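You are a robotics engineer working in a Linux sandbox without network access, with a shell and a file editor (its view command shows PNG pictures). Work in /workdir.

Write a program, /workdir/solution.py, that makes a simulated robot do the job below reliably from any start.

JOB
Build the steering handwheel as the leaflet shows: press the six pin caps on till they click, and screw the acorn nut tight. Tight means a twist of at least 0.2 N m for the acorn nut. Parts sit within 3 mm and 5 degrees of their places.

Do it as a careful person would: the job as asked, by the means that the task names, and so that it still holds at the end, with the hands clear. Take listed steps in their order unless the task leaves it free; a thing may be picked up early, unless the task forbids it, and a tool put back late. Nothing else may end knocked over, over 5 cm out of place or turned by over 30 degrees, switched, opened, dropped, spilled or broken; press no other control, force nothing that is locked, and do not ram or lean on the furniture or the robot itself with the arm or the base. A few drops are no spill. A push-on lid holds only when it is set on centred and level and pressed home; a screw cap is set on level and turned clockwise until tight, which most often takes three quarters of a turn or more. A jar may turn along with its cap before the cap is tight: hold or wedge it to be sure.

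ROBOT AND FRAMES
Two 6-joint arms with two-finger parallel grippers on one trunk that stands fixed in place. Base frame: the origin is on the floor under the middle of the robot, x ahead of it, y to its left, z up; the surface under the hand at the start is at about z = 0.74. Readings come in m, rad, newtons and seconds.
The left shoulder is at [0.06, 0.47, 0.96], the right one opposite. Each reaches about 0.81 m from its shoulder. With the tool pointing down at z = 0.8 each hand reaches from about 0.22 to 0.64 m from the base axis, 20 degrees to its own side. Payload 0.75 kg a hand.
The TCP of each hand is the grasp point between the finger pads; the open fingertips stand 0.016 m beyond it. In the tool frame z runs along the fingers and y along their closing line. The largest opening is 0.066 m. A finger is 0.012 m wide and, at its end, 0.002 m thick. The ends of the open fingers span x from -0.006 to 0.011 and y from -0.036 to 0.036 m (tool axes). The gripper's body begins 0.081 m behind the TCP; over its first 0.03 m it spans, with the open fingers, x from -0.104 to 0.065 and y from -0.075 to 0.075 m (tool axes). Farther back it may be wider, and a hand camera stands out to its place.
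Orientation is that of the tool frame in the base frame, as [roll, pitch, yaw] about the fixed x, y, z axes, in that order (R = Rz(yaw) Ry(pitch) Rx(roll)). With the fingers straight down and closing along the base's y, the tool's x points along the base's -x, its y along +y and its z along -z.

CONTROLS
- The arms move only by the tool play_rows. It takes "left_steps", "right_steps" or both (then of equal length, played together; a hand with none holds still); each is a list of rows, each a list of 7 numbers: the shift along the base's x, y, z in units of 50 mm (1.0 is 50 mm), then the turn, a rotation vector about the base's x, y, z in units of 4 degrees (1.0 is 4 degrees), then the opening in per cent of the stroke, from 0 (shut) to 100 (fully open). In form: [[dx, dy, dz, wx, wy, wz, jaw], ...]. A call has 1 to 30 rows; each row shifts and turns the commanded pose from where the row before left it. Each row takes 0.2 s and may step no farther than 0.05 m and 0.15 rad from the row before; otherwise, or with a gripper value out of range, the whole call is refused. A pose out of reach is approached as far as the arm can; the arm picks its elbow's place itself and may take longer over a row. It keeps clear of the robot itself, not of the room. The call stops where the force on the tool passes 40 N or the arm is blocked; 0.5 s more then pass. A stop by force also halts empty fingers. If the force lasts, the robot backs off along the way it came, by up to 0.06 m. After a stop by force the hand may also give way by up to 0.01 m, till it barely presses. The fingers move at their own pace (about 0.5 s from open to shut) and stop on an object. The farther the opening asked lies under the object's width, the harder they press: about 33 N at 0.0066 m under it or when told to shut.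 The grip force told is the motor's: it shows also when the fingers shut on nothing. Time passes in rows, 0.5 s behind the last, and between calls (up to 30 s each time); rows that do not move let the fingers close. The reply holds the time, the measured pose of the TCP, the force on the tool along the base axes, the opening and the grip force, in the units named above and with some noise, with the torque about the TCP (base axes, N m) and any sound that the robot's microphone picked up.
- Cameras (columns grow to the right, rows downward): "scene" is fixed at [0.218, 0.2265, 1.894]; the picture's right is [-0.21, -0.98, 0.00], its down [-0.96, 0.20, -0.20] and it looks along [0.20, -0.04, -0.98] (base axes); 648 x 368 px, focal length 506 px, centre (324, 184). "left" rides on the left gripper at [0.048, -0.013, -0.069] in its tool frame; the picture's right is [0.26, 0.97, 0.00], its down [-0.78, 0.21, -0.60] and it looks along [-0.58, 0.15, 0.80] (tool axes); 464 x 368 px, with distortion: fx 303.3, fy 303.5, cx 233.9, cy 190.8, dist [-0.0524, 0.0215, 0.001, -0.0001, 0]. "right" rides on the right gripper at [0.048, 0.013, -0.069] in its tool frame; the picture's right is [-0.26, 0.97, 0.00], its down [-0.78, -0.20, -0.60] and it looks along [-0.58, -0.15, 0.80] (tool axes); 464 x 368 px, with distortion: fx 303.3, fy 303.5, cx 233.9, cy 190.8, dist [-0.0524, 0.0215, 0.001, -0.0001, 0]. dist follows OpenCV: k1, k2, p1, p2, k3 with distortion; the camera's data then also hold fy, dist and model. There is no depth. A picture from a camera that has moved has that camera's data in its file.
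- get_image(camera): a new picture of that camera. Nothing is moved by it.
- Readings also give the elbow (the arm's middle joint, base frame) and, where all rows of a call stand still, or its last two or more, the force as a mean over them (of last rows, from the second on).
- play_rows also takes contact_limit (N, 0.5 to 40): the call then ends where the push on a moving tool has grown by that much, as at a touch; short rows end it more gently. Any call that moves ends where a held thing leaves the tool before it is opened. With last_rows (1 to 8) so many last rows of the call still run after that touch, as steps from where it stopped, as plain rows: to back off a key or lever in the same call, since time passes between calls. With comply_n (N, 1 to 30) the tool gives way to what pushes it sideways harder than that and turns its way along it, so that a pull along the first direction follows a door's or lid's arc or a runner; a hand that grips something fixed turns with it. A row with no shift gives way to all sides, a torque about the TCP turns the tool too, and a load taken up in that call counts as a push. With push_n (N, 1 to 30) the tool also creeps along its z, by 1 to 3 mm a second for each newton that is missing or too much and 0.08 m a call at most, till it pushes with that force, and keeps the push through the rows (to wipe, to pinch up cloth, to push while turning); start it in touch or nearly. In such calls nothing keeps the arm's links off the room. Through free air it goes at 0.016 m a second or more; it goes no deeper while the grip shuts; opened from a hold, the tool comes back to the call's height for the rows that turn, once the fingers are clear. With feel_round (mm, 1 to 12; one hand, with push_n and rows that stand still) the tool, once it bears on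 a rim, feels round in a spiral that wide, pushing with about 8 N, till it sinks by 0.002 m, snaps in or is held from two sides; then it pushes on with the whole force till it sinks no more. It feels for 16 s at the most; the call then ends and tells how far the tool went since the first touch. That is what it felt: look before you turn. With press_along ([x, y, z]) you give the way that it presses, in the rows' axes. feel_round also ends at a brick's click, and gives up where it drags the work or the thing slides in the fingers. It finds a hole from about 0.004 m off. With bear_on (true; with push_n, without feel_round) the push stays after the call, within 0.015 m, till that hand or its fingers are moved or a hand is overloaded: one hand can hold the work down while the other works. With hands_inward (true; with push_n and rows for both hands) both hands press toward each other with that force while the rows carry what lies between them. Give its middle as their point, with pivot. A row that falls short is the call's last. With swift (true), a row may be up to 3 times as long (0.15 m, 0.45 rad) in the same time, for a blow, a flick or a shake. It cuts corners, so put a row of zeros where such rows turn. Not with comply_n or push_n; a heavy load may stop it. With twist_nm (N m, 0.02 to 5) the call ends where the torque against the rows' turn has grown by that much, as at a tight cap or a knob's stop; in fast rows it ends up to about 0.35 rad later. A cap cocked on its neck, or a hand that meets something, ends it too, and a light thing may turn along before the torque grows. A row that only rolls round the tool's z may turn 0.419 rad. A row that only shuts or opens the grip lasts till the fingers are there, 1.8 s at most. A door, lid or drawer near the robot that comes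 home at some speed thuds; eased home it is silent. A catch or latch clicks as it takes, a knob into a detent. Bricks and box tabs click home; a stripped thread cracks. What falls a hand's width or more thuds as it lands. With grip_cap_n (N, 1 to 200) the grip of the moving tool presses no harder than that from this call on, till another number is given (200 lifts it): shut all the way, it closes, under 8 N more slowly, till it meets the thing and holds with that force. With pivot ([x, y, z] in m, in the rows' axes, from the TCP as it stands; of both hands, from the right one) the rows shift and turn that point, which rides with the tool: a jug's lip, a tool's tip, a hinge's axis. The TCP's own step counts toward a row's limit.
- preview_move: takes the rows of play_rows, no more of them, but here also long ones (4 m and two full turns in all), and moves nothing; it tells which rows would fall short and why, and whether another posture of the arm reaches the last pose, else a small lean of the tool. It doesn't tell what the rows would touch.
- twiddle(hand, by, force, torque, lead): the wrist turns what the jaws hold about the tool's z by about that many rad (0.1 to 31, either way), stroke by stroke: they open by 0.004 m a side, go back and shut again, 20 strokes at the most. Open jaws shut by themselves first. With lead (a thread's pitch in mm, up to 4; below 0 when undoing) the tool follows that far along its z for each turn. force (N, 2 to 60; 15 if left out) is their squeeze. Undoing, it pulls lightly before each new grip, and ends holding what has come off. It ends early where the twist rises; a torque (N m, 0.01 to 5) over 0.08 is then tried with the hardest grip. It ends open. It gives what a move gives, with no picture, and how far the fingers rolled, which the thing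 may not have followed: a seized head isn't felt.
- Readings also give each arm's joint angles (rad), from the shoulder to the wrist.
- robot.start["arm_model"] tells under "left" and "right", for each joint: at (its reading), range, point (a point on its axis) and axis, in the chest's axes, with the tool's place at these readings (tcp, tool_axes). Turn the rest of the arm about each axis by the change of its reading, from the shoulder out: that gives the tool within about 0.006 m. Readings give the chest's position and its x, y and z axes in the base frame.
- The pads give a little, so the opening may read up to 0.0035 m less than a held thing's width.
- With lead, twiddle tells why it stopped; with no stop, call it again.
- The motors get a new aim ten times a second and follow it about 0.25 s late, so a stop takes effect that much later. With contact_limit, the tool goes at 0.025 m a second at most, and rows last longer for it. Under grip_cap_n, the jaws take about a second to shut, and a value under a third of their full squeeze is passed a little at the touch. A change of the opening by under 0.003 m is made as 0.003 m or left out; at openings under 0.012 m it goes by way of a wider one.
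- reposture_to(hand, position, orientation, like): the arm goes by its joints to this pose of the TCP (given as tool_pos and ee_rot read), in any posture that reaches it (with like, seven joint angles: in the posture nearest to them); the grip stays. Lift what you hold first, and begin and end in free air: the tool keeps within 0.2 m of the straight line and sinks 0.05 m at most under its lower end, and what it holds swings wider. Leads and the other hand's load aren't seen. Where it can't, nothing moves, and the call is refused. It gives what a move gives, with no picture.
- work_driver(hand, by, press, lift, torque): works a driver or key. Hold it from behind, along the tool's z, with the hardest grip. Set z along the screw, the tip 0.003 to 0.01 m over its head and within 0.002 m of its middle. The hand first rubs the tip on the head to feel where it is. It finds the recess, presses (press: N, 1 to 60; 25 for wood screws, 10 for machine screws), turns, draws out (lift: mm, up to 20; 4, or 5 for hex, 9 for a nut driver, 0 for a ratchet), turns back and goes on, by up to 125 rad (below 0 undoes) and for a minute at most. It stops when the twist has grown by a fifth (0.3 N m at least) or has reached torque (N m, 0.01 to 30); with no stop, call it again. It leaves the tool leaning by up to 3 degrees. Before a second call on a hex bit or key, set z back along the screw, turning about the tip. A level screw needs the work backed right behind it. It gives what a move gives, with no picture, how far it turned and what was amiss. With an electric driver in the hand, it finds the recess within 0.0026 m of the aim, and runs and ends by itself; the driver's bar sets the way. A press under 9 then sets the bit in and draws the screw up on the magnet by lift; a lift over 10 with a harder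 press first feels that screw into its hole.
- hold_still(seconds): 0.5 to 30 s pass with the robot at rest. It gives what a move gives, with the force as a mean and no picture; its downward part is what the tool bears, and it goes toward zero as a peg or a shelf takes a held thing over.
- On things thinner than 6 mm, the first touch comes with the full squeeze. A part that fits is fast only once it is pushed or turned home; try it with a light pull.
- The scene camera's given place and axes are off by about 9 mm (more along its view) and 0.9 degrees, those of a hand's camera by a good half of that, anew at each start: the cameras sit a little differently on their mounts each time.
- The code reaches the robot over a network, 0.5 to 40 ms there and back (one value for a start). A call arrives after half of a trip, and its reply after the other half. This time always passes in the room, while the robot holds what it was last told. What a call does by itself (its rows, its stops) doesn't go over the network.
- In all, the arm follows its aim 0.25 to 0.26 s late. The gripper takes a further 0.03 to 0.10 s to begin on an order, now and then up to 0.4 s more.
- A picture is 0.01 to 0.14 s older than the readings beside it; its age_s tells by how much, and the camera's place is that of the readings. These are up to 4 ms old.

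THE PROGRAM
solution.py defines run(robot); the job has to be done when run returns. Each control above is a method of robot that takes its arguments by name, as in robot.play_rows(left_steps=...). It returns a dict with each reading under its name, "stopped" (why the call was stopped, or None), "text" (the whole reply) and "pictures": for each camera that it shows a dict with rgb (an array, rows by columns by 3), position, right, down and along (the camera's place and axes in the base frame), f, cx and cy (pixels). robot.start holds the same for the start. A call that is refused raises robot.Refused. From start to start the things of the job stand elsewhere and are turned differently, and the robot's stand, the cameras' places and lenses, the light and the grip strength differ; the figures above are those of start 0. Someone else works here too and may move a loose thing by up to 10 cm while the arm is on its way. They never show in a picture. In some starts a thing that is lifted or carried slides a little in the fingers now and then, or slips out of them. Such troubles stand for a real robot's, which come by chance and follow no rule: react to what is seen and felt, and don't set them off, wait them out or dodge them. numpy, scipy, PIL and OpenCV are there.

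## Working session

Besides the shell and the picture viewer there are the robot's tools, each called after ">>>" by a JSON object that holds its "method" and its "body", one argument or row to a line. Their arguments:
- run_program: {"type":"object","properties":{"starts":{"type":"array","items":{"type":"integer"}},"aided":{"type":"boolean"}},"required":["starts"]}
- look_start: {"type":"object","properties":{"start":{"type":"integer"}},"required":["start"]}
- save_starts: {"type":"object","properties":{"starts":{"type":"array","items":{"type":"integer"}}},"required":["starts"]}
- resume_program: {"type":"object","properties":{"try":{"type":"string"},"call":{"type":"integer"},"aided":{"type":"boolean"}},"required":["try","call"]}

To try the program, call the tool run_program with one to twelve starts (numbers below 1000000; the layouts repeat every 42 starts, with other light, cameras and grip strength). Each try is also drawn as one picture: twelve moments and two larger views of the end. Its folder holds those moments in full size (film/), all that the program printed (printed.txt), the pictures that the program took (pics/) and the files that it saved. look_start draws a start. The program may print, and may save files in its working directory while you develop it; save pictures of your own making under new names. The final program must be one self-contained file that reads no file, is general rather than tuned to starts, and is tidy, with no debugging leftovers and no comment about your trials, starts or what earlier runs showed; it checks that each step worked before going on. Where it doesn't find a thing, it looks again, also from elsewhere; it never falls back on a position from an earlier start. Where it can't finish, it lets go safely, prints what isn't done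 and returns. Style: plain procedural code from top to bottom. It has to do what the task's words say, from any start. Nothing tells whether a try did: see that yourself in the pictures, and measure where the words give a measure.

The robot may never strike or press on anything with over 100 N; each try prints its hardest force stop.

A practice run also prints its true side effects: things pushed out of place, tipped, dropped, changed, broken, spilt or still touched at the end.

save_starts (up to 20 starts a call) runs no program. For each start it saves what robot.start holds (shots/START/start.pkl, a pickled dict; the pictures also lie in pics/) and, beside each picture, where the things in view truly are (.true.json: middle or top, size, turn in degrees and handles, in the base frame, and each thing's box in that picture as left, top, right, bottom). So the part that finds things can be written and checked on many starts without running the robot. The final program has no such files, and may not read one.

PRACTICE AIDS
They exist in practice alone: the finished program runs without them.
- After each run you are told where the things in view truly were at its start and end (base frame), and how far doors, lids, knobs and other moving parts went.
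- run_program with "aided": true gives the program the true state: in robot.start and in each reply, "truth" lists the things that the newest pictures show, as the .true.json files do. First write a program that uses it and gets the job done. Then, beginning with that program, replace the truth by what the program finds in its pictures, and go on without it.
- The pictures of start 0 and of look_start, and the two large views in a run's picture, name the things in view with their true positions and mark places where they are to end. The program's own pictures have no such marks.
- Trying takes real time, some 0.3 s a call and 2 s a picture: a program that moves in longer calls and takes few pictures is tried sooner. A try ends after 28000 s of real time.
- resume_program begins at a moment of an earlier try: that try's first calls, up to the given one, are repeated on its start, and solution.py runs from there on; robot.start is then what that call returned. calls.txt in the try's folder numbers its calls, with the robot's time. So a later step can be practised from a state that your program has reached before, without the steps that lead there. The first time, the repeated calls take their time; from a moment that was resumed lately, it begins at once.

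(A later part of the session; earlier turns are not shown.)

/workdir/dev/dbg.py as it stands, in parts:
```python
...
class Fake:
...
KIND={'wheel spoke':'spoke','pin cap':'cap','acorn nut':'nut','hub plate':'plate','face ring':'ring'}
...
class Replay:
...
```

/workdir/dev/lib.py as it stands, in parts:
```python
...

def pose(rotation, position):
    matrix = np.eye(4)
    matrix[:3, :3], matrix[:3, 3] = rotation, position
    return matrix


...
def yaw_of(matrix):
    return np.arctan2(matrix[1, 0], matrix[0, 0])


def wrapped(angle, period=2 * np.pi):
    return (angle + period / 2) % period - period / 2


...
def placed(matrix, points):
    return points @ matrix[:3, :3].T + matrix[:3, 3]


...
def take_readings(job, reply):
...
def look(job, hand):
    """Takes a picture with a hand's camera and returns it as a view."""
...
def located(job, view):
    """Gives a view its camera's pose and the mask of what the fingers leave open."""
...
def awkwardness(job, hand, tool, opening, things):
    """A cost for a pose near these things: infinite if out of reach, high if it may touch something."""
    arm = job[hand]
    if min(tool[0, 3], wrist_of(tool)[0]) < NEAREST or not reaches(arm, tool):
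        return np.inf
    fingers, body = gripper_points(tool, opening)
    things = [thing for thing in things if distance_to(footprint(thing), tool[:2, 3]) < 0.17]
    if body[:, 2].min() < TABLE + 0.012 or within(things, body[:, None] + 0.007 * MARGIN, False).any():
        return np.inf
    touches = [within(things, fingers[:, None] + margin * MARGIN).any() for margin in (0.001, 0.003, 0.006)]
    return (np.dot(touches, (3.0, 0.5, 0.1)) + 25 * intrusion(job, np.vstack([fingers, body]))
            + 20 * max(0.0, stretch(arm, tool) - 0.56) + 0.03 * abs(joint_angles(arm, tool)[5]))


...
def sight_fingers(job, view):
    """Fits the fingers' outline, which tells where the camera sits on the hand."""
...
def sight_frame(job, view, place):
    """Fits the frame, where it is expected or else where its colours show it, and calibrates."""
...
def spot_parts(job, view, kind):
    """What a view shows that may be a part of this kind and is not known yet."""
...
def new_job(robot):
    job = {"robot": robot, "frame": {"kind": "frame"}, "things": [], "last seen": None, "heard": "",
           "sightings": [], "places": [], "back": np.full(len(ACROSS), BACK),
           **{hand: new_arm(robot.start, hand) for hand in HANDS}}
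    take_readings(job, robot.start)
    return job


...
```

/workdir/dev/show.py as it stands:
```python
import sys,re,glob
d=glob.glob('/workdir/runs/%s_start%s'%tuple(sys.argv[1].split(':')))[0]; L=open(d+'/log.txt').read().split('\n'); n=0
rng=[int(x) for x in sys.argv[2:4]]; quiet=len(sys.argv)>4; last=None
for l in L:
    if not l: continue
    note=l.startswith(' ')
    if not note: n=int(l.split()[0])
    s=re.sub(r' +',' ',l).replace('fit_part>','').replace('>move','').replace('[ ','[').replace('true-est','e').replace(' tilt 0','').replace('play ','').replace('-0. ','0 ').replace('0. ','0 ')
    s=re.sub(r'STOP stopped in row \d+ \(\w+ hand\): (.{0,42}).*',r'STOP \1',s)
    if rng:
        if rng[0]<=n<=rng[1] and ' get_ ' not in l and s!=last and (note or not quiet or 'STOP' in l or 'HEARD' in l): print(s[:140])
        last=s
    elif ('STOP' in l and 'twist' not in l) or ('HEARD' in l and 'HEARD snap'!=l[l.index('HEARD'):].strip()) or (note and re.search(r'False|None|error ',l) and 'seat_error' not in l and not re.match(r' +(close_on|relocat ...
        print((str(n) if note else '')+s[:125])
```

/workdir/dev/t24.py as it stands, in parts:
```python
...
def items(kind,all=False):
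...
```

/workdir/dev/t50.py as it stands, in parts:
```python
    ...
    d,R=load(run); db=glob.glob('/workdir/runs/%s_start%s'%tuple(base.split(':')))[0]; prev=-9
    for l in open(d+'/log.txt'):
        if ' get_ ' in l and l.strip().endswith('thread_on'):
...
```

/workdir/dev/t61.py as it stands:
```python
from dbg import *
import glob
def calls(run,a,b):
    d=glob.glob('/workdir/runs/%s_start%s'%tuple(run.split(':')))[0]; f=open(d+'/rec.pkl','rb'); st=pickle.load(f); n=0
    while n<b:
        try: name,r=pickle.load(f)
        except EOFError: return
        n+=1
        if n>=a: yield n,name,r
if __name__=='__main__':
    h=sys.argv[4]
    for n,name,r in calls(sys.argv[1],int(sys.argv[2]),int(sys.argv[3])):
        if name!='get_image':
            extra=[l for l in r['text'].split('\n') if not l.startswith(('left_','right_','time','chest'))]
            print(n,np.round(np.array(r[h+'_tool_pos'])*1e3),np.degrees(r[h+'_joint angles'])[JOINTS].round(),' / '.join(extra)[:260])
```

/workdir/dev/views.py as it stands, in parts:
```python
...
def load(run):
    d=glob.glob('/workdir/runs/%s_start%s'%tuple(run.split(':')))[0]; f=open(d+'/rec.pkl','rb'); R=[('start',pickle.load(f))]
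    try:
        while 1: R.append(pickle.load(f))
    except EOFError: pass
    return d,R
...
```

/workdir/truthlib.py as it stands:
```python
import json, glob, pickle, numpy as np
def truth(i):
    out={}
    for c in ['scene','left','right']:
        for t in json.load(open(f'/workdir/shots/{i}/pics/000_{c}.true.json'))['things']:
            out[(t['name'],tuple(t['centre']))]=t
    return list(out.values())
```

View /tmp/m.png

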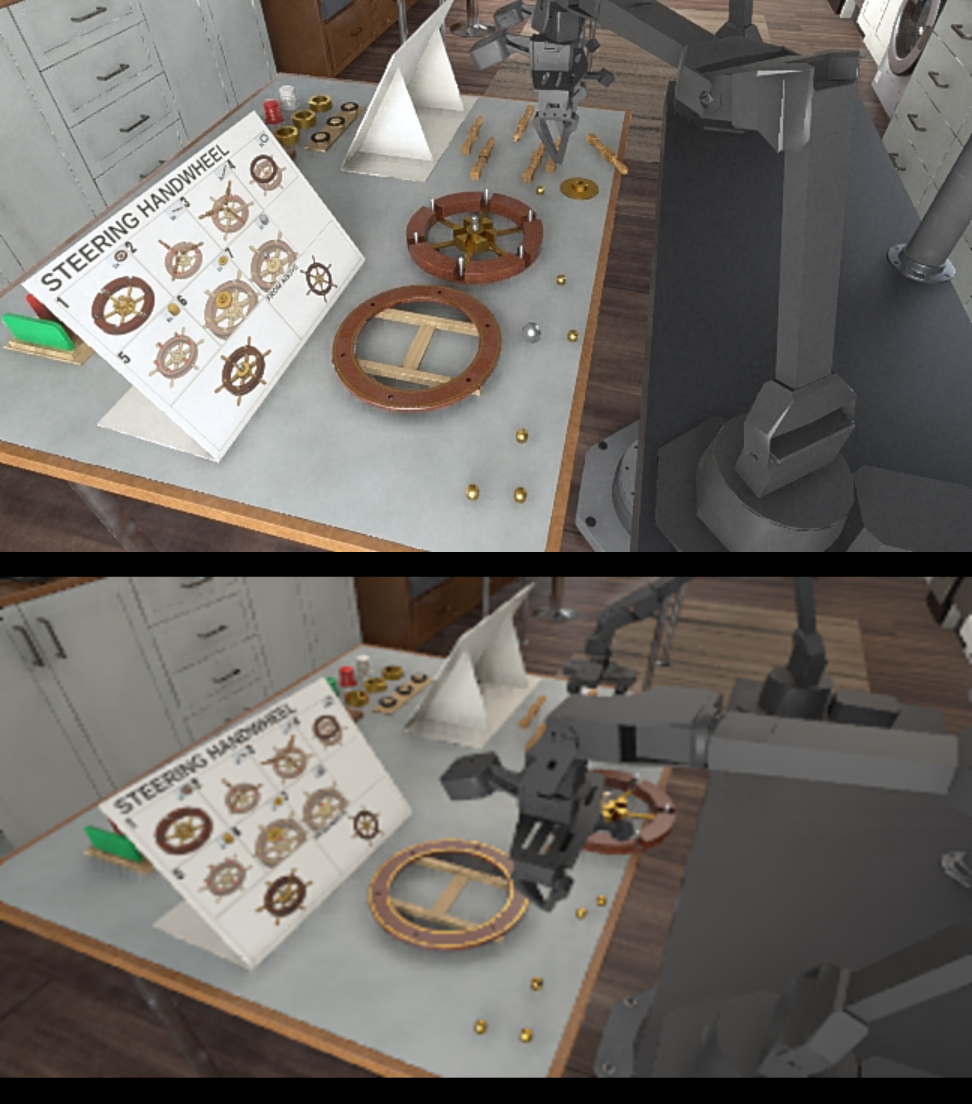

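```bash
cd /workdir; cat > dev/t62.py <<'E'
from t61 import *
import json,re
j=json.load(open('/workdir/shots/15/pics/000_scene.json')); print({k:v for k,v in j.items() if k in('position','f','cx','cy')})
def ray(u,v,z):
    d=np.array(j['along'])+np.array(j['right'])*(u/1.5-j['cx'])/j['f']+np.array(j['down'])*(v/1.5-j['cy'])/j['f']; p=np.array(j['position']); return p+d*(z-p[2])/d[2]
for z in (.80,.82,.833,.85): print(z,ray(668,108,z).round(3),ray(646,540,z).round(3))
print('lower',[ray(636,540,z).round(3) for z in (.78,.8,.81)])
for d in sorted(glob.glob('/workdir/runs/029_*')+glob.glob('/workdir/runs/032_*')):
    run=d.split('/')[-1].replace('_start',':'); L={int(l.split()[0]):l for l in open(d+'/log.txt') if l[0]!=' '}; c={}
    for n,name,r in calls(run,0,5000):
        if name!='get_image' and 'out of reach' in r['text']:
            k=L[n].split()[4].replace('fit_part>','')[-40:]; c.setdefault(k,[]).append((n,re.findall(r'row \d+: ([^;]*); short by ([\d.]+) m and ([\d.]+)',r['text'])[:1]))
    if run!='032:54':
        for k,v in c.items(): print(run,k,len(v),v[:2])
E
python dev/t62.py; grep -H "left the tool" runs/0[23]*/log.txt | sed 's/runs.//; s/.log.txt//; s/STOP.*//; s/run>//; s/build>//; s/fit_part>//' | cut -c1-150
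```

```text
{'position': [0.2513, 0.8538, 1.4262], 'f': 403.1, 'cx': 324.0, 'cy': 184.0}
0.8 [ 0.18 -0.58  0.8 ] [0.17 0.51 0.8 ]
0.82 [ 0.18 -0.54  0.82] [0.17 0.52 0.82]
0.833 [ 0.18 -0.51  0.83] [0.17 0.53 0.83]
0.85 [ 0.18 -0.47  0.85] [0.17 0.54 0.85]
lower [array([0.17, 0.5 , 0.78]), array([0.18, 0.51, 0.8 ]), array([0.18, 0.52, 0.81])]
029:46 shift_wheel>drag_wheel>move 1 [(286, [('joint 6 at its end (1 is at the shoulder)', '0.006', '0.052')])]
032:56 calibrate_arms>study_frame>travel>move 3 [(18, [('joint 6 at its end (1 is at the shoulder)', '0.006', '0.052')]), (35, [('the arm would meet the other arm', '0.013', '0.07')])]
032:56 ibrate_arms>study_frame>park>travel>move 1 [(20, [('joint 6 at its end (1 is at the shoulder)', '0.025', '0.017')])]
032:56 frame>look_from_afar>look_at>travel>move 1 [(21, [('the arm would meet the other arm', '0.003', '0.0')])]
032:56 survey>scan>park>travel>move 9 [(39, [('joint 6 at its end (1 is at the shoulder)', '0.027', '0.14')]), (43, [('joint 6 at its end (1 is at the shoulder)', '0.01', '0.052')])]
032:56 survey>scan>look_at>travel>move 14 [(72, [('joint 2 at its end (1 is at the shoulder)', '0.006', '0.017')]), (75, [('joint 6 at its end (1 is at the shoulder)', '0.002', '0.14')])]
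032:56 confirm>park>travel>move 6 [(118, [('the arm is stretched', '0.046', '0.035')]), (127, [('the arm is stretched', '0.014', '0.122')])]
032:56 confirm>look_at>travel>move 7 [(122, [('the arm is stretched', '0.046', '0.105')]), (125, [('the arm is stretched', '0.047', '0.087')])]
032:56 search>scan>look_at>travel>move 26 [(143, [('the arm is stretched', '0.044', '0.105')]), (146, [('joint 2 at its end (1 is at the shoulder)', '0.003', '0.052')])]
032:56 search>scan>park>travel>move 7 [(151, [('the arm is stretched', '0.002', '0.122')]), (161, [('the arm is stretched', '0.007', '0.105')])]
032:56 close_on>travel>move 8 [(213, [('joint 2 at its end (1 is at the shoulder)', '0.038', '0.14')]), (214, [('joint 2 at its end (1 is at the shoulder)', '0.019', '0.14')])]
032:56 close_on>move 8 [(216, [('joint 2 at its end (1 is at the shoulder)', '0.018', '0.122')]), (218, [('joint 2 at its end (1 is at the shoulder)', '0.018', '0.122')])]
032:56 pick>let_go>move 2 [(227, [('joint 2, 5 at its end (1 is at the shoulder)', '0.014', '0.087')]), (253, [('joint 2, 5 at its end (1 is at the shoulder)', '0.005', '0.0')])]
032:56 relocate>put_down>carry>travel>move 1 [(329, [('joint 6 at its end (1 is at the shoulder)', '0.01', '0.122')])]
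032:56 find_wheel>look_at>travel>move 1 [(341, [('joint 6 at its end (1 is at the shoulder)', '0.014', '0.14')])]
024_start0:487 634s play r thread_on>carry>travel>move p[ 328 -162  830] F[-1 -2  0] w0.0 
024_start1:510 623s play r thread_on>carry>travel>move p[ 593 -436  839] F[ 0  0 -1] w0.0 
029_start47:1017 1172s play r thread_on>carry>travel>move p[ 352 -253  836] F[-2 -2  0] w0.0 
029_start47:1109 1260s play r pick>move p[ 515 -428  789] F[ 0  0 -2] w0.0 
029_start49:543 684s play r thread_on>carry>travel>move p[ 574 -480  836] F[ 0  0 -1] w0.0 
029_start49:699 875s play r relocate>put_down>carry>travel>move p[ 400 -308  833] F[ 0  0 -2] w0.0 
032_start48:229 316s play r pick>move p[ 444 -472  795] F[ 1  0 -2] w0.0 
032_start48:615 745s play l thread_on>carry>travel>move p[351 172 831] F[-1  1  0] w0.0 
```

```bash
cd /workdir; python dev/t61.py 032:56 14 22 right | cut -c1-250; python dev/t61.py 032:56 33 48 right | cut -c1-250; cat dev/src/55_calibration.py
```

```text
14 [ 337. -123.  901.] [ 60.  14. 106. -28.  48.  78.] right joints allow a turn about the tool's z of: [1.571, -4.363]
16 [ 508. -150.  872.] [31. 34. 78. 16. 52. 93.] right joints allow a turn about the tool's z of: [1.396, -4.538]
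18 [458. -55. 874.] [ 50.  37.  73. -13.  52. 176.] right hand out of reach, approached as far as the arm can: row 15 (row 15: joint 6 at its end (1 is at the shoulder); short by 0.006 m and 0.052 rad) / right joints allow a turn about the tool's z o
20 [450. -55. 866.] [ 50.  37.  74. -12.  51. 175.] right hand out of reach, approached as far as the arm can: row 1 (row 1: joint 6 at its end (1 is at the shoulder); short by 0.025 m and 0.017 rad) / right joints allow a turn about the tool's z of:
21 [449. -55. 866.] [ 50.  37.  75. -12.  51. 176.] left hand out of reach, approached as far as the arm can: row 13 (row 13: the arm would meet the other arm; short by 0.003 m and 0.0 rad) / left joints allow a turn about the tool's z of: [0.175, 0.
33 [449. -55. 868.] [ 50.  37.  75. -12.  51. 176.] left joints allow a turn about the tool's z of: [2.793, -3.316]
35 [449. -55. 868.] [ 50.  37.  75. -12.  51. 176.] left hand out of reach, approached as far as the arm can: row 5 (row 5: the arm would meet the other arm; short by 0.013 m and 0.07 rad) / left joints allow a turn about the tool's z of: [0.0, -0.69
37 [449. -55. 868.] [ 50.  37.  75. -12.  51. 176.] left hand out of reach, approached as far as the arm can: row 4 (row 4: the arm would meet the other arm; short by 0.006 m and 0.035 rad) / left joints allow a turn about the tool's z of: [0.0, -2.9
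39 [449. -55. 868.] [ 50.  37.  75. -12.  51. 176.] right hand out of reach, approached as far as the arm can: row 1 (row 1: joint 6 at its end (1 is at the shoulder); short by 0.027 m and 0.14 rad) / right joints allow a turn about the tool's z of: 
40 [ 414. -146.  901.] [ 40.  22.  92.   8.  55. 127.] right joints allow a turn about the tool's z of: [0.873, -5.236]
41 [ 413. -146.  901.] [ 40.  22.  92.   8.  56. 126.] left joints allow a turn about the tool's z of: [2.269, -3.665]
43 [457. -37. 870.] [ 48.  39.  70.  -3.  51. 175.] right hand out of reach, approached as far as the arm can: row 5 (row 5: joint 6 at its end (1 is at the shoulder); short by 0.01 m and 0.052 rad) / right joints allow a turn about the tool's z of: 
44 [457. -37. 870.] [ 48.  39.  69.  -3.  51. 176.] left joints allow a turn about the tool's z of: [2.443, -3.491]
46 [458. -35. 870.] [ 48.  40.  69.  -3.  52. 175.] right hand out of reach, approached as far as the arm can: row 1 (row 1: joint 6 at its end (1 is at the shoulder); short by 0.025 m and 0.14 rad) / right joints allow a turn about the tool's z of: 
47 [ 401. -193.  916.] [ 35.  21.  89.   9.  72. 108.] right joints allow a turn about the tool's z of: [1.047, -4.887]
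48 [ 400. -194.  916.] [ 35.  21.  89.  10.  72. 108.] left joints allow a turn about the tool's z of: [2.443, -3.491]


# ---------------------------------------------------------------- calibration

BIAS_SPREAD = np.array([1.5, 1.0, 1.2, 4.0, 2.5, 2.5]) * DEG
MOUNT_SPREAD = np.array([0.005] * 3 + [0.5 * DEG] * 3)
MODEL_NOISE = np.array([0.0004] * 3 + [0.1 * DEG] * 3)
PLANAR = [0, 1, 5]


def whitener(information, noise):
    """Scales the errors of a fitted pose, which also has this noise of its own, to unit size."""
    covariance = np.linalg.inv(information / 4 + np.eye(6)) + np.diag(noise ** 2)
    return np.linalg.inv(np.linalg.cholesky(covariance))


def note_sighting(job, view, found, target):
    """Keeps a fitted pose of the fingers, or of the frame at the place with this number."""
    noise = MODEL_NOISE * (1, 1, 1, 3, 3, 3) if target == "fingers" else MODEL_NOISE
    job["sightings"].append({"hand": view["hand"], "angles": view["angles"], "target": target,
                             "seen": inverse(view["pose"]) @ found["pose"],
                             "scale": whitener(found["information"], noise)})


def sighting_error(job, sighting):
    """How far a sighting is from the calibration, and how that changes with its unknowns."""
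    arm, first = job[sighting["hand"]], 12 * HANDS.index(sighting["hand"])
    tool, jacobian = forward(arm, sighting["angles"] + arm["bias"])
    camera = tool @ arm["mount"]
    found, slopes = camera @ sighting["seen"], np.zeros((6, 24 + 3 * len(job["places"])))
    motions = [(first + 6, camera, np.kron(np.eye(2), camera[:3, :3]))]
    if sighting["target"] == "fingers":
        target = tool
    else:
        target = job["places"][sighting["target"]]
        slopes[PLANAR, 24 + 3 * sighting["target"] + np.arange(3)] = -1
        motions.append((first, tool, jacobian))
    for column, origin, motion in motions:
        shift = motion[:3] + np.cross(motion[3:].T, found[:3, 3] - origin[:3, 3]).T
        slopes[:, column:column + 6] = np.vstack([target[:3, :3].T @ shift, target[:3, :3].T @ motion[3:]])
    return sighting["scale"] @ untwist(inverse(target) @ found), sighting["scale"] @ slopes


def calibrate(job):
    """Fits the joints' bias, the cameras' mounts and the frame's places to all sightings."""
    places = job["places"]
    spread = np.r_[BIAS_SPREAD, MOUNT_SPREAD, BIAS_SPREAD, MOUNT_SPREAD, np.ones(3 * len(places))]
    for tolerance in (1e3, 1e3, 30, 8, 4, 4):
        known = [np.r_[job[hand]["bias"], untwist(inverse(job[hand]["given_mount"]) @ job[hand]["mount"])]
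                 for hand in HANDS]
        matrix, vector = np.diag(spread ** -2), np.r_[known[0], known[1], np.zeros(3 * len(places))] / spread ** 2
        for sighting in job["sightings"]:
            error, slopes = sighting_error(job, sighting)
            weight = 1 / (1 + error @ error / tolerance ** 2)
            matrix, vector = matrix + weight * slopes.T @ slopes, vector + weight * slopes.T @ error
        step = -np.linalg.solve(matrix, vector)
        for hand, own in zip(HANDS, step[:24].reshape(2, 12)):
            job[hand]["bias"] = job[hand]["bias"] + own[:6]
            job[hand]["mount"] = job[hand]["mount"] @ twist(own[6:])
        for number, (x, y, yaw) in enumerate(step[24:].reshape(-1, 3)):
            places[number] = places[number] @ level(x, y, 0, yaw)


def sight_fingers(job, view):
    """Fits the fingers' outline, which tells where the camera sits on the hand."""
    bare = {**view, "open": np.pad(np.ones_like(view["open"][4:-4, 4:-4]), 4)}
    edges = np.vstack(both_fingers(FINGER_EDGES, view["width"]))
    found = fit_edges(bare, view["tool"], edges, np.array([0.005] * 3 + [1.2 * DEG] * 3))
    if found["share"] > 0.66:
        note_sighting(job, view, found, "fingers")
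        calibrate(job)
    return found["share"] > 0.66


def sight_frame(job, view, place):
    """Fits the frame, where it is expected or else where its colours show it, and calibrates."""
    places, wide = job["places"], (0.005, 0.005, 0.008, 2.5 * DEG, 2.5 * DEG, 2.5 * DEG)
    for guess in places[-1:] + [spot_frame(view)]:
        if guess is None:
            continue
        if places:
            guess = guess @ level(yaw=SIXTH * round(wrapped(yaw_of(places[-1]) - yaw_of(guess)) / SIXTH))
        found = fit(view, [{"kind": "frame", "pose": guess}], wide)
        if found["share"] > 0.74 and found["matched"] > 250:
            if len(places) == place:
                places.append(level(*found["pose"][:2, 3], TABLE, yaw_of(found["pose"])))
            note_sighting(job, view, found, place)
            calibrate(job)
            return True
    return False


def varied_viewpoints(job, hand, count):
    """Views of the frame in postures as unlike each other as the arm can reach."""
    arm, chance = job[hand], np.random.default_rng(len(job["sightings"]))
    middle, options = job["places"][-1][:3, 3] + [0, 0, 0.02], []
    for _ in range(600):
        tool = viewpoint(middle + np.r_[chance.normal(size=2) * 0.02, 0], chance.uniform(0.17, 0.32),
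                         chance.uniform(-np.pi, np.pi), chance.uniform(-18, 28) * DEG, chance.uniform(-15, 15) * DEG)
        if tip_of(tool)[2] > TABLE + 0.085 and allowed(job, hand, tool):
            options.append((tool, joint_angles(arm, tool)))
    taken, chosen = [s["angles"] for s in job["sightings"] if s["hand"] == hand], []
    while options and len(chosen) < count:
        unlike = [min(np.linalg.norm((angles - old) * [2, 2, 2, 3, 2, 0.6]) for old in taken) for _, angles in options]
        chosen.append(options.pop(int(np.argmax(unlike))))
        taken.append(chosen[-1][1])
    return [tool for tool, _ in sorted(chosen, key=lambda option: option[1][5])]


def study_frame(job, hand, place, count):
    """Finds the frame and looks at it from several sides. Returns how many views showed it."""
    park(job, other(hand))
    spots = [(0.52, 0.0), (0.48, -0.15), (0.48, 0.15), (0.42, -0.3), (0.42, 0.3), (0.4, 0.0)]
    for spot in [old[:2, 3] for old in job["places"][-1:]] + spots:
        if look_from_afar(job, hand, np.array(spot), place):
            shown = 1
            for tool in varied_viewpoints(job, hand, count):
                travel(job, hand, tool, 0.09)
                shown += sight_frame(job, look(job, hand), place)
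            return shown
    return 0


def look_from_afar(job, hand, spot, place):
    """Looks for the frame at a spot, and first for the fingers if they have not been seen yet."""
    view = look_at(job, hand, spot, 0.34)
    if view and not any(s["hand"] == hand for s in job["sightings"]):
        seen = sight_fingers(job, view)
        for opening in (0.04, 0.053, STROKE):
            set_jaw(job, hand, opening)
            view = look(job, hand)
            seen = sight_fingers(job, view) or seen
        if not seen:
            return False
    return bool(view) and sight_frame(job, located(job, view), place)


def calibrate_arms(job, count):
    """Calibrates both arms by views of the bare frame, anew if it was moved meanwhile."""
    for _ in range(3):
        place = len(job["places"])
        shown = [study_frame(job, hand, place, count) for hand in HANDS[::-1]]
        errors = [np.linalg.norm(sighting_error(job, s)[0]) for s in job["sightings"] if s["target"] == place]
        if min(shown) >= 3 and sum(error > 12 for error in errors) < 2:
            job["frame"]["pose"] = job["places"][-1]
            return True
        job["sightings"] = [s for s in job["sightings"] if s["target"] != place]
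        calibrate(job)
    return False
```

```bash
cd /workdir; cat dev/views.py | head -60; cat dev/dry.sh; cat dev/t32.py; python dev/show.py 032:52 40 93 q | sed 's/np.float64//g' | cut -c1-200; python dev/show.py 032:55 40 95 q | sed 's/np.float64//g' | cut -c1-200
```

```text
"""rebuilds the views of a run from rec.pkl with a saved job's calibration"""
from dbg import *
import glob
def load(run):
    d=glob.glob('/workdir/runs/%s_start%s'%tuple(run.split(':')))[0]; f=open(d+'/rec.pkl','rb'); R=[('start',pickle.load(f))]
    try:
        while 1: R.append(pickle.load(f))
    except EOFError: pass
    return d,R
def job_at(d,n):
    ks=sorted(int(x.split('_')[-1][:-4]) for x in glob.glob(d+'/job_[0-9]*.pkl')); k=max([x for x in ks if x<=n] or ks[:1])
    job=pickle.load(open(d+'/job_%d.pkl'%k,'rb')); job['robot']=Fake(); return job
def view_at(d,R,n,job=None):
    job=job or job_at(d,n); assert R[n][0]=='get_image',R[n][0]
    take_readings(job,next(r for k,r in R[n::-1] if k!='get_image')); h=list(R[n][1]['pictures'])[0]; job['robot'].pic=R[n][1]['pictures'][h]; job['robot'].truth=R[n][1].get('truth')
    return job,look(job,h)
def crop(view,p,r=45,n=300,edges=None):
    c=project(view,placed(inverse(view['pose']),np.array(p))); s=n/2/r; M=np.array([[s,0,n/2-s*c[0]],[0,s,n/2-s*c[1]]])
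    im=cv2.warpAffine(np.clip(view['image'][:,:,::-1],0,255).astype(np.uint8),M,(n,n),flags=cv2.INTER_CUBIC)
    for e,col in edges or []:
        for u in project(view,placed(inverse(view['pose']),e[:,:3])): cv2.circle(im,tuple(np.round(M@np.r_[u,1]).astype(int)),1,col,-1)
    return im
def sheet(ims,cols,name='/tmp/m.png'):
    ims=ims+[np.zeros_like(ims[0])]*(-len(ims)%cols); cv2.imwrite(name,np.vstack([np.hstack(ims[i:i+cols]) for i in range(0,len(ims),cols)]))
export OMP_NUM_THREADS=1 OPENBLAS_NUM_THREADS=1; cd /workdir/dev; python build.py
A=("$@"); n=$(( (${#A[@]}+1)/2 ))
(python t32.py ${A[@]:0:$n} > /tmp/a.txt 2>&1 &  python t32.py ${A[@]:$n} > /tmp/b.txt 2>&1; wait); cat /tmp/a.txt /tmp/b.txt | sed 's/ ~[rl]/~/g; s/ R\([a-z]\)/ \1/g; s/ L\([a-z]\)/ \U\1/g' | cut -c1-170
"""planner dry run on the true layouts"""
from dbg import *
import truthlib, time
class R: pass
def dry(i,verbose=False):
    r=R(); r.start=pickle.load(open(f'/workdir/shots/{i}/start.pkl','rb')); job=lib.new_job(r); T=truthlib.truth(i)
    rng=np.random.default_rng(i)
    for h in HANDS: job[h]['bias']=rng.uniform(-1,1,size=6)*np.array([2,1,1,5.5,3,3])*DEG
    f=[t for t in T if t['name']=='wheel frame'][0]; job['places']=[truth_pose(f)]; cheat(job,T)
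    job['rest']=np.r_[loose(job,'ring')[0]['pose'][:2,3],REST_RADIUS][None]
    measure_room(job,[]); n,a,b=job['edges']; fy=job['places'][0][1,3]; job['edges']=(n-.015,min(a-.02,fy-.56),max(b+.02,fy+.56))
    log=[]
    def pick(job,way):
        job['things']=without(job['things'],way['thing']); job[way['hand']]['held']=way['thing']; lean=np.degrees(np.arccos(-way['approach'][2,2].clip(-1,1)))
        log.append('%s%s%s'%(way['hand'][0].upper(),way['thing']['kind'][0],'%d'%round(lean) if lean>1 else '')+('!%.1f'%way['cost'] if way['cost']>3 else '')); return True
    def put(job,h,goal): t=job[h]['held']; t['pose']=goal; job['things'].append(t); job[h]['held']=None
    def shift(job,yaw,leeway):
        for _ in range(10):
            ch=gap(level(*job['stations'][0],0,yaw),job['frame']['pose'])*[1,1,0,0,0,1]
            if np.hypot(*ch[:2])<leeway and abs(ch[5])<8*DEG: return True
            h,g,s=best_stroke(job,ch)
            if not h: log.append('NOSTROKE'); return False
            job['frame']['pose']=displaced(job['frame']['pose'],s*ch); lean=round(np.degrees(np.arccos(min(1,-g[2,2])))); log.append('~'+h[0]+('%d'%lean if lean else ''))
        return False
    lib.pick,lib.put_down,lib.shift_wheel,lib.missing=pick,put,shift,lambda j:[]
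    choose_stations(job); st=list(job['stations']); t0=time.time()
    ok=lib.make_room(job); first=draw(job); log.append('|'); ok=ok and shift(job,yaw_of(job['frame']['pose']),.012)
    for kind,slots in (('spoke',(0,2,4)),('spoke',(1,3,5)),('ring',(0,)),('cap',range(6)),('plate',(0,)),('nut',(0,))):
        if kind=='ring' and ok: del job['stations'][0]; log.append('|'); ok=lib.make_room(job) and shift(job,yaw_of(job['frame']['pose']),.012)
        while ok and open_slots(job,kind,slots) and loose(job,kind):
            sl=open_slots(job,kind,slots); ok=lib.make_room(job)
            h,th=min(itertools.product(fitters(job,kind),loose(job,kind)),key=lambda p:distance_from(job,p[0],p[1]['pose'][:3,3]))
            ok=ok and lib.present(job,h,kind,sl); way=plan_fitting(job,h,th,sl)
            if way['cost']==np.inf: log.append('NOWAY'+kind); ok=False; break
            pick(job,way); th.update(seat=way['seat'],slot=way['slot']); job['things'].append(th); job[h]['held']=None
    cv2.imwrite(f'/tmp/plan{i}.png',first if ok else draw(job))
    print(i,'OK' if ok else 'FAIL',*['D%.0f/%.0f'%tuple(100*distance_from(job,h,q) for h in HANDS) for q in st],'%.0fs'%(time.time()-t0),' '.join(log),flush=True)
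if __name__=='__main__':
    for i in sys.argv[1:]: dry(int(i))
 confirm ring True fallen False #20 q0.77 n195 d[0.3 1.2 0.8 0 0 -0.2] e [-6 7 0] yaw 1
 confirm nut True fallen False [(0.84), (0.56), (0.59), (0.49), (0.54), (0.52), 
 search True
 survey True
 confirm cap True fallen True [(0.6), (0.46), (0.53), (0.69), (0.68), (0.56), np
 confirm nut True fallen False [(0.88), (0.58), (0.53), (0.53), (0.63), (0.62), 
 search True
 survey True
```

```bash
cd /workdir; cat dev/src/30_shapes.py | sed -n 1,220p | cut -c1-170
```

```text
# ---------------------------------------------------------------- shapes of the parts
# An outline is an array of edge points: position, direction, and shade. The shade is 1 or -1
# where it is known that the edge's right or left side, seen from above, is the brighter.

def line(start, end, count):
    start, along = np.array(start, float), np.subtract(end, start)
    points = start + (np.arange(count)[:, None] + 0.5) / count * along
    return np.c_[points, np.tile(along / np.linalg.norm(along), (count, 1)), np.zeros(count)]


def arc(radius, z, count, span=(0, 2 * np.pi), x=0.0, shade=0):
    cos, sin = heading(span[0] + (np.arange(count) + 0.5) / count * (span[1] - span[0]))
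    ones = np.ones(count)
    return np.c_[x + radius * cos, radius * sin, z * ones, -sin, cos, 0 * ones, shade * ones]


def placed_edges(matrix, edges):
    return np.c_[placed(matrix, edges[:, :3]), edges[:, 3:6] @ matrix[:3, :3].T, edges[:, 6]]


def sixfold(edges):
    return np.vstack([placed_edges(level(yaw=k * SIXTH), np.vstack(edges)) for k in range(6)])


def block(ends, count):
    half, edges = SPOKE_SIDE / 2, []
    for z in (0, SPOKE_SIDE):
        edges += [line([ends[0], y, z], [ends[1], y, z], count) for y in (-half, half)]
        edges += [line([x, -half, z], [x, half, z], 6) for x in ends]
    return edges + [line([x, y, 0], [x, y, SPOKE_SIDE], 5) for x in ends for y in (-half, half)]


def turned(profile, eye, count, at=np.eye(4)):
    """The two sides, seen from eye, of a body turned about z. Profile rows are (z, radius)."""
    profile, eye = np.array(profile), placed(inverse(at), eye)
    steps = np.diff(profile, axis=0)
    lengths = np.r_[0, np.cumsum(np.hypot(*steps.T))]
    spots = (np.arange(count) + 0.5) / count * lengths[-1]
    z, radius = (np.interp(spots, lengths, column) for column in profile.T)
    slope = (steps[:, 1] / steps[:, 0])[np.searchsorted(lengths, spots) - 1]
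    cosine = (radius - slope * (z - eye[2])) / np.hypot(*eye[:2])
    sides = []
    for sign in (-1, 1):
        cos, sin = heading(bearing(eye) + sign * np.arccos(np.clip(cosine, -1, 1)))
        points = np.c_[radius * cos, radius * sin, z]
        along = np.cross(np.c_[cos, sin, -slope], points - eye)
        along /= np.linalg.norm(along, axis=1)[:, None]
        sides.append(np.c_[points, along, np.zeros(count)][np.abs(cosine) < 1])
    return placed_edges(at, np.vstack(sides))


def dome(radius, base, top):
    return [(base + (top - base) * np.sin(a), radius * np.cos(a)) for a in np.linspace(0, np.pi / 2, 24)]


def rounded(profile, eye, count):
    """The curved parts of the outline, seen from eye, of a convex body turned about z."""
    z, radius = np.array(profile).T
    sight = ([0, 0, z.mean()] - eye) / np.linalg.norm([0, 0, z.mean()] - eye)
    side = np.r_[heading(bearing(sight) + np.pi / 2), 0]
    normals = heading((np.arange(count) + 0.5) * 2 * np.pi / count).T @ [side, np.cross(sight, side)]
    flat = np.hypot(normals[:, :1], normals[:, 1:2])
    outermost = np.argmax(flat * radius + normals[:, 2:] * z, axis=1)
    points = np.c_[normals[:, :2] / flat * radius[outermost, None], z[outermost]]
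    return np.c_[points, np.cross(normals, sight), np.zeros(count)]


def inside_turned(profile, z, radius):
    return radius < np.interp(z, *np.array(profile).T, left=0, right=0) - 0.0003


def folded(points):
    """Radius, and x, |y| and z within the nearest of six sectors."""
    radius = np.hypot(points[:, 0], points[:, 1])
    x, y = radius * heading(wrapped(bearing(points.T), SIXTH))
    return radius, x, np.abs(y), points[:, 2]


def frame_sector():
    edges = [arc(BOSS_RADIUS, RIM_TOP, 5, (0, SIXTH))]
    for radius, count in ((RIM_IN, 20), (RIM_OUT, 24), (HUB_RADIUS, 7)):
        cut = np.arcsin(SLOT_HALF / radius)
        edges += [arc(radius, RIM_TOP, count, (cut, SIXTH - cut)), arc(radius, SLOT_FLOOR, 4, (-cut, cut))]
    edges += [arc(radius, 0, 14, (0, SIXTH)) for radius in (RIM_IN, RIM_OUT)]
    inner, outer, hub = np.sqrt(np.square([RIM_IN, RIM_OUT, HUB_RADIUS]) - SLOT_HALF ** 2)
    for y in (-SLOT_HALF, SLOT_HALF):
        for z, count in ((RIM_TOP, 10), (SLOT_FLOOR, 5)):
            edges += [line([inner, y, z], [outer, y, z], count), line([BOSS_RADIUS, y, z], [hub, y, z], count - 2)]
        edges += [line([x, y, SLOT_FLOOR], [x, y, RIM_TOP], 5) for x in (inner, outer, hub)]
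    return edges + [line([HUB_RADIUS, y, RIB_TOP], [RIM_IN, y, RIB_TOP], 12) for y in (-RIB_HALF, RIB_HALF)]


FRAME_EDGES = sixfold(frame_sector())
RING_EDGES = sixfold([arc(radius, z, 14, (0, SIXTH)) for radius in (RIM_IN + 0.0005, RIM_OUT - 0.0005)
                      for z in (0, RING_HEIGHT)]
                     + [arc(radius, RING_HEIGHT, 14, (0, SIXTH), shade=shade)
                        for stripe in STRIPES for radius, shade in zip(stripe, (1, -1))]
                     + [arc(HOLE_RADIUS, RING_HEIGHT, 24, x=PIN_CIRCLE)])
SPOKE_EDGES = np.vstack(block(SPOKE_FOOT, 8) + block(SPOKE_BLOCK, 12) + [arc(HOLE_RADIUS, SPOKE_SIDE, 20)])
SPOKE_AXIS = twist([0, 0, SPOKE_SIDE / 2, 0, np.pi / 2, 0])
SPOKE_WAIST = np.array([(-66.8, 7), (-61, 8.4), (-55, 6.8), (-47, 8.5), (-40, 8.1), (-32, 6.5), (-25.5, 8.4),
                        (-19.5, 7.1)]) / 1000
SPOKE_HANDLE = np.array([(19.5, 7.1), (24, 8.4), (27, 6.3), (32, 5.9), (45, 7.8), (58, 8.8), (68, 8.3), (73, 6.2),
                         (76, 1)]) / 1000
PLATE_EDGES = np.vstack([arc(HUB_RADIUS, z, 60) for z in (0, PLATE_FLANGE)]
                        + [arc(BOSS_RADIUS, z, 30) for z in (PLATE_FLANGE, PLATE_HEIGHT)]
                        + [arc(PLATE_HOLE, PLATE_HEIGHT, 20)])
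CAP_PROFILE = [(0, CAP_RADIUS), (CAP_WALL, CAP_RADIUS)] + dome(CAP_DOME, CAP_WALL, CAP_HEIGHT)[1:]
NUT_PROFILE = dome(NUT_DOME, NUT_WALL, NUT_HEIGHT)
NUT_EDGE = NUT_FLAT / np.sqrt(3)
NUT_EDGES = sixfold([line([NUT_FLAT, -NUT_EDGE, z], [NUT_FLAT, NUT_EDGE, z], 6) for z in (0, NUT_WALL)]
                    + [line([NUT_FLAT, NUT_EDGE, 0], [NUT_FLAT, NUT_EDGE, NUT_WALL], 6)])


def post(radius, foot, top, eye, at):
    sides = turned([(foot, radius), (top - 0.002, radius)], eye, 12, at)
    return np.vstack([sides, placed_edges(at, arc(radius - 0.001, top, 10))])


def outline(kind, eye):
    """All edges of a part, in its own frame, for a camera at eye."""
    if kind == "frame":
        pins = [post(PIN_RADIUS, SLOT_FLOOR + 0.004, PIN_TOP, eye, level(*PIN_CIRCLE * heading(k * SIXTH)))
                for k in range(6)]
        return np.vstack([FRAME_EDGES, post(STUD_RADIUS, RIM_TOP + 0.002, STUD_TOP, eye, np.eye(4))] + pins)
    if kind == "spoke":
        return np.vstack([SPOKE_EDGES] + [turned(side, eye, 20, SPOKE_AXIS) for side in (SPOKE_WAIST, SPOKE_HANDLE)])
    if kind == "plate":
        return np.vstack([PLATE_EDGES, turned([(PLATE_FLANGE, BOSS_RADIUS), (PLATE_HEIGHT, BOSS_RADIUS)], eye, 5)])
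    if kind == "cap":
        near = bearing(eye) + np.array([-1.1, 1.1])
        rims = [arc(CAP_RADIUS, CAP_WALL, 20, near), arc(CAP_RADIUS, 0, 20, near), arc(PIN_RADIUS, 0, 12)]
        return np.vstack([rounded(CAP_PROFILE, eye, 48), turned(CAP_PROFILE[:2], eye, 6)] + rims[:3 if eye[2] < 0 else 1])
    if kind == "nut":
        return np.vstack([NUT_EDGES, rounded(NUT_PROFILE, eye, 40)])
    return RING_EDGES


def inside(kind, points):
    """Which points, in a part's own frame, lie inside it."""
    if kind == "spoke":
        x, y, z = points[:, 0], np.abs(points[:, 1]), np.abs(points[:, 2] - SPOKE_SIDE / 2)
        square = ((x > SPOKE_FOOT[0]) & (x < SPOKE_FOOT[1])) | (np.abs(x) < SPOKE_BLOCK[1])
        return np.where(square, np.maximum(y, z) < SPOKE_SIDE / 2,
                        inside_turned(np.vstack([SPOKE_WAIST, SPOKE_HANDLE]), x, np.hypot(y, z)))
    radius, x, y, z = folded(points)
    rim = (radius > RIM_IN) & (radius < RIM_OUT)
    if kind == "frame":
        slotted = (rim | (radius < HUB_RADIUS)) & (z < np.where(y > SLOT_HALF, RIM_TOP, SLOT_FLOOR))
        pins = (np.hypot(x - PIN_CIRCLE, y) < PIN_RADIUS - 0.0002) & (z < PIN_TOP)
        middle = z < np.where(radius < STUD_RADIUS - 0.0002, STUD_TOP, RIM_TOP)
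        return slotted | pins | (middle & (radius < BOSS_RADIUS)) | ((radius < RIM_IN) & (y < RIB_HALF) & (z < RIB_TOP))
    if kind == "plate":
        return (radius < HUB_RADIUS) & (z < np.where(radius < BOSS_RADIUS - 0.0002, PLATE_HEIGHT, PLATE_FLANGE))
    if kind == "cap":
        return inside_turned(CAP_PROFILE, z, radius)
    if kind == "nut":
        return np.where(z < NUT_WALL, x < NUT_FLAT, inside_turned(NUT_PROFILE, z, radius))
    return rim & (z < RING_HEIGHT)


# Half length, half width and height of a box round each part.
BOUNDS = {"frame": (RIM_OUT, RIM_OUT, STUD_TOP), "ring": (RIM_OUT, RIM_OUT, RING_HEIGHT),
          "spoke": (-SPOKE_FOOT[0], SPOKE_SIDE / 2, SPOKE_SIDE), "plate": (HUB_RADIUS, HUB_RADIUS, PLATE_HEIGHT),
          "cap": (CAP_RADIUS, CAP_RADIUS, CAP_HEIGHT), "nut": (2 * NUT_EDGE, 2 * NUT_EDGE, NUT_HEIGHT)}


# How a part lies that has fallen over, in a level frame under it.
FALLEN = {"spoke": level(0, SPOKE_SIDE / 2, SPOKE_SIDE / 2) @ twist([0, 0, 0, np.pi / 2, 0, 0]),
          "cap": twist([-CAP_HEIGHT / 2, 0, CAP_RADIUS, 0, np.pi / 2, 0]),
          "nut": twist([-NUT_HEIGHT / 2, 0, NUT_FLAT, 0, np.pi / 2, 0])}


def body_pose(thing):
    return thing["pose"] @ FALLEN[thing["kind"]] if thing.get("fallen") else thing["pose"]


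def within(things, points, shaped=True):
    """Which points of the room lie inside one of these things, or else in the box round one."""
    hit = np.zeros(points.shape[:-1], bool)
    for thing in things:
        local = placed(inverse(body_pose(thing)), points)
        near = (np.abs(local) < BOUNDS[thing["kind"]]).all(-1) & (local[..., 2] > 0)
        hit[near] |= inside(thing["kind"], local[near]) if shaped else True
    return hit


def footprint(thing):
    """Discs, as x, y and radius, that cover a thing seen from above."""
    length, radius, height = BOUNDS[thing["kind"]]
    middles = np.array([[0, 0, height / 2]])
    if thing["kind"] == "spoke":
        middles, radius = middles + np.linspace(0.008 - length, SPOKE_END - 0.008, 11)[:, None] * [1, 0, 0], 0.011
    return np.c_[placed(thing["pose"], middles)[:, :2], np.full(len(middles), radius)]


def distance_to(discs, points):
    """How far points lie outside the nearest of these discs."""
    return (np.linalg.norm(points[..., None, :2] - discs[:, :2], axis=-1) - discs[:, 2]).min(-1)


def apart(discs, others):
    return (distance_to(discs, others) - others[:, 2]).min()


# A finger in the tool frame, y counted from its pad: the blade and the bulge at its root.
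FINGER_BLADE = np.array([[8.9, 0, 14.8], [-1.3, 0, 14.2], [8.9, 1.5, 14.8], [-1.3, 1.5, 14.2],
                         [30, 4.5, -50], [22.5, 29, -50], [-24, 6, -50], [-24, 29, -50]]) / 1000
FINGER_ROOT = np.array([[30, 5, -50], [37, 6, -59], [30, 34, -50], [36, 34, -59], [0, 6, -60], [0, 60, -56]]) / 1000
FINGER_EDGES = np.vstack([line([0.0093, 0.0007, 0.0131], [0.0162, 0.0149, -0.02], 20),
                          line([-0.0019, 0.0001, 0.0119], [-0.0167, 0.00425, -0.03], 20),
                          line([0.0074, 0.00017, 0.01476], [-0.0002, -0.00006, 0.01419], 10)])


def both_fingers(points, width):
    """Points of a finger, moved to each of the two fingers at this opening."""
    shifted = points + np.eye(points.shape[1])[1] * width / 2
    return shifted, shifted * [1, -1, 1, 1, -1, 1, 1][:points.shape[1]]
```

```bash
cd /workdir; ls runs; cat > dev/t63.py <<'E'
"""survey views of runs -> /tmp/sv/RUN.pkl (job after first calibration, views, truth)"""
from views import *
import os,re
os.makedirs('/workdir/sv',exist_ok=True)
class Done(Exception): pass
def grab(d):
    r=Replay(d); job=lib.new_job(r); 
    L=[l for l in open(d+'/log.txt') if l[0]!=' ']
    _,R=load(d.split('/')[-1].replace('_start',':'))
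    # calibrate on the recorded views
    job['robot']=Fake(); views=[]; truths=[]
    for l in L:
        w=l.split(); n=int(w[0]); st=w[4]
        if w[2]!='get_': take_readings(job,R[n][1]); continue
        h='left' if w[3]=='l' else 'right'; job['robot'].pic=R[n][1]['pictures'][h]; v=look(job,h)
        if 'calibrate_arms' in st:
            if views: break
            if 'look_from_afar' in st and sum(s['hand']==h and s['target']=='fingers' for s in job['sightings'])<4 and not any(s['hand']==h and s['target']!='fingers' for s in job['sightings']):
                sight_fingers(job,v)
                if sum(s['hand']==h and s['target']=='fingers' for s in job['sightings'])<4: continue
            sight_frame(job,located(job,v),0)
        elif 'survey' in st:
            v['truth']=R[n][1].get('truth'); v['n']=n; v['confirm']='confirm' in st; v['image']=v['image'].astype(np.float16); views.append(v)
        elif views: break
    job['frame']['pose']=job['places'][-1]; del job['robot']; job['reply']=None
    pickle.dump((job,views),open('/workdir/sv/%s.pkl'%d.split('/')[-1].replace('_start','_'),'wb'))
    tr=[t for v in views for t in v['truth'] if t['name']=='wheel frame']
    print(d[-11:],len(job['sightings']),len(views),job['frame']['pose'][:2,3].round(3),tr[0]['centre'],tr[-1]['centre'],flush=True)
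for d in sys.argv[1:]: grab(d)
E
export OMP_NUM_THREADS=1 OPENBLAS_NUM_THREADS=1; (python dev/t63.py /workdir/runs/029_* & python dev/t63.py /workdir/runs/032_* ; wait); python dev/t63.py /workdir/runs/024_*
```

```text
004_start0
005_start1
005_start19
005_start8
005_start9
006_start1
007_start1
008_start0
009_start1
010_start1
011_start1
012_start1
013_start0
013_start12
013_start16
013_start21
013_start25
013_start3
013_start30
013_start8
014_start16
015_start1
016_start1
017_start1
018_start1
019_start1
020_start1
021_start1
022_start1
023_start1
024_start0
024_start1
024_start2
024_start3
025_start1
026_start1
027_start1
028_start1
029_start46
029_start47
029_start48
029_start49
029_start50
029_start51
030_start47
031_start47
032_start48
032_start52
032_start53
032_start54
032_start55
032_start56
032_start57
032_start58
032_start48 20 32 [ 0.56 -0.13] [0.556, -0.131, 0.767] [0.556, -0.131, 0.767]
029_start46 20 24 [ 0.53 -0.02] [0.525, -0.03, 0.767] [0.525, -0.03, 0.767]
032_start52 20 24 [ 0.54 -0.03] [0.535, -0.023, 0.767] [0.535, -0.023, 0.767]
029_start47 20 32 [0.55 0.02] [0.552, 0.022, 0.767] [0.552, 0.022, 0.767]
032_start53 20 24 [ 0.44 -0.1 ] [0.437, -0.102, 0.767] [0.437, -0.102, 0.767]
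029_start48 20 32 [ 0.56 -0.13] [0.556, -0.131, 0.767] [0.556, -0.131, 0.767]
032_start54 20 24 [ 0.48 -0.17] [0.475, -0.18, 0.767] [0.475, -0.18, 0.767]
029_start49 20 32 [ 0.6  -0.13] [0.602, -0.132, 0.767] [0.602, -0.132, 0.767]
032_start55 20 24 [ 0.48 -0.01] [0.481, -0.017, 0.767] [0.481, -0.017, 0.767]
029_start50 20 24 [ 0.53 -0.04] [0.53, -0.04, 0.767] [0.53, -0.04, 0.767]
032_start56 20 24 [ 0.54 -0.12] [0.54, -0.119, 0.767] [0.54, -0.119, 0.767]
029_start51 20 24 [0.53 0.01] [0.525, 0.02, 0.767] [0.525, 0.02, 0.767]
032_start57 20 24 [ 0.49 -0.01] [0.493, -0.014, 0.767] [0.493, -0.014, 0.767]
032_start58 20 32 [ 0.59 -0.13] [0.59, -0.126, 0.767] [0.59, -0.126, 0.767]
/024_start0 20 24 [0.48 0.12] [0.475, 0.12, 0.767] [0.475, 0.12, 0.767]
/024_start1 20 24 [ 0.47 -0.08] [0.475, -0.08, 0.767] [0.475, -0.08, 0.767]
/024_start2 20 24 [0.44 0.01] [0.437, 0.004, 0.767] [0.437, 0.004, 0.767]
/024_start3 20 32 [ 0.59 -0.1 ] [0.59, -0.1, 0.767] [0.59, -0.1, 0.767]
```

```bash
cd /workdir; cat > dev/t64.py <<'E'
"""candidates in the survey views, labelled"""
from views import *
import os
def cands(f):
    job,views=pickle.load(open(f,'rb')); out=[]; job['things']=[]
    views=[v for v in views if not v['confirm']][:32]
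    for v in views: v['image']=v['image'].astype(np.float32)
    allt={}
    for kind in COUNTS:
        got=[]
        for i,v in enumerate(views):
            for t in spot_parts(job,v,kind):
                tr=[x for x in v['truth'] if KIND.get(x['name'])==kind]
                c=placed(t['pose'],np.array([-.0077*(kind=='spoke'),0,0])); ok=[x for x in tr if np.linalg.norm(np.array(x['centre'][:2])-c[:2])<.02 and (kind!='spoke' or abs(wrapped(x['yaw']-np.degrees(yaw_of(t['pose'])),360))<10)]
                t['ok']=bool(ok); t['view']=i; t['id']=tuple(ok[0]['centre']) if ok else None; t['file']=f; got.append(t)
        out+=got
        for t in sorted(got,key=lambda t:-t['merit']):
            if t['ok'] and t['id'] not in allt: allt[t['id']]=1; job['things'].append(t)
    print(f[-10:-4],{k:(sum(t['kind']==k for t in job['things']),round(max([t['merit'] for t in out if t['kind']==k and not t['ok']],default=0),2)) for k in COUNTS},flush=True)
    pickle.dump(out,open(f.replace('/sv/','/sv/c_'),'wb'))
if __name__=='__main__':
    for f in sys.argv[1:]: cands(f)
E
export OMP_NUM_THREADS=1 OPENBLAS_NUM_THREADS=1; rm -f sv/029_48.pkl; F=(/workdir/sv/0*.pkl); time (python dev/t64.py ${F[@]:0:9} & python dev/t64.py ${F[@]:9}; wait)
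```

```text
/024_0 {'ring': (1, 0), 'plate': (1, 0), 'spoke': (6, np.float64(0.83)), 'cap': (6, np.float64(0.89)), 'nut': (1, np.float64(0.67))}
032_48 {'ring': (1, 0), 'plate': (1, 0), 'spoke': (6, np.float64(0.73)), 'cap': (6, np.float64(0.8)), 'nut': (1, np.float64(0.7))}
/024_1 {'ring': (1, 0), 'plate': (1, 0), 'spoke': (6, np.float64(0.92)), 'cap': (6, np.float64(0.93)), 'nut': (1, np.float64(0.57))}
032_52 {'ring': (1, 0), 'plate': (1, 0), 'spoke': (6, np.float64(0.76)), 'cap': (6, np.float64(1.0)), 'nut': (1, np.float64(0.62))}
/024_2 {'ring': (1, 0), 'plate': (1, 0), 'spoke': (6, np.float64(0.85)), 'cap': (6, np.float64(0.97)), 'nut': (1, np.float64(0.57))}
032_53 {'ring': (1, 0), 'plate': (1, 0), 'spoke': (6, np.float64(0.81)), 'cap': (6, np.float64(0.93)), 'nut': (1, np.float64(0.62))}
032_54 {'ring': (1, 0), 'plate': (1, 0), 'spoke': (6, np.float64(0.82)), 'cap': (6, np.float64(0.92)), 'nut': (1, np.float64(0.63))}
/024_3 {'ring': (1, 0), 'plate': (1, 0), 'spoke': (6, np.float64(0.8)), 'cap': (6, np.float64(0.84)), 'nut': (1, np.float64(0.61))}
032_55 {'ring': (1, 0), 'plate': (1, 0), 'spoke': (6, np.float64(0.74)), 'cap': (6, np.float64(0.89)), 'nut': (1, np.float64(0.55))}
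029_46 {'ring': (1, 0), 'plate': (1, 0), 'spoke': (6, np.float64(0.76)), 'cap': (6, np.float64(0.88)), 'nut': (1, np.float64(0.69))}
032_56 {'ring': (1, 0), 'plate': (1, 0), 'spoke': (5, np.float64(0.74)), 'cap': (6, np.float64(0.94)), 'nut': (1, np.float64(0.59))}
029_47 {'ring': (1, 0), 'plate': (1, 0), 'spoke': (6, np.float64(0.75)), 'cap': (6, np.float64(0.78)), 'nut': (1, np.float64(0.61))}
032_57 {'ring': (1, 0), 'plate': (1, 0), 'spoke': (6, np.float64(0.7)), 'cap': (6, np.float64(0.86)), 'nut': (1, np.float64(0.58))}
029_49 {'ring': (1, 0), 'plate': (1, 0), 'spoke': (6, np.float64(0.82)), 'cap': (6, np.float64(0.89)), 'nut': (1, np.float64(0.69))}
Still running in the background as job /tmp/bash_jobs.1000/dd1e0b63214a (pid 8424).
```

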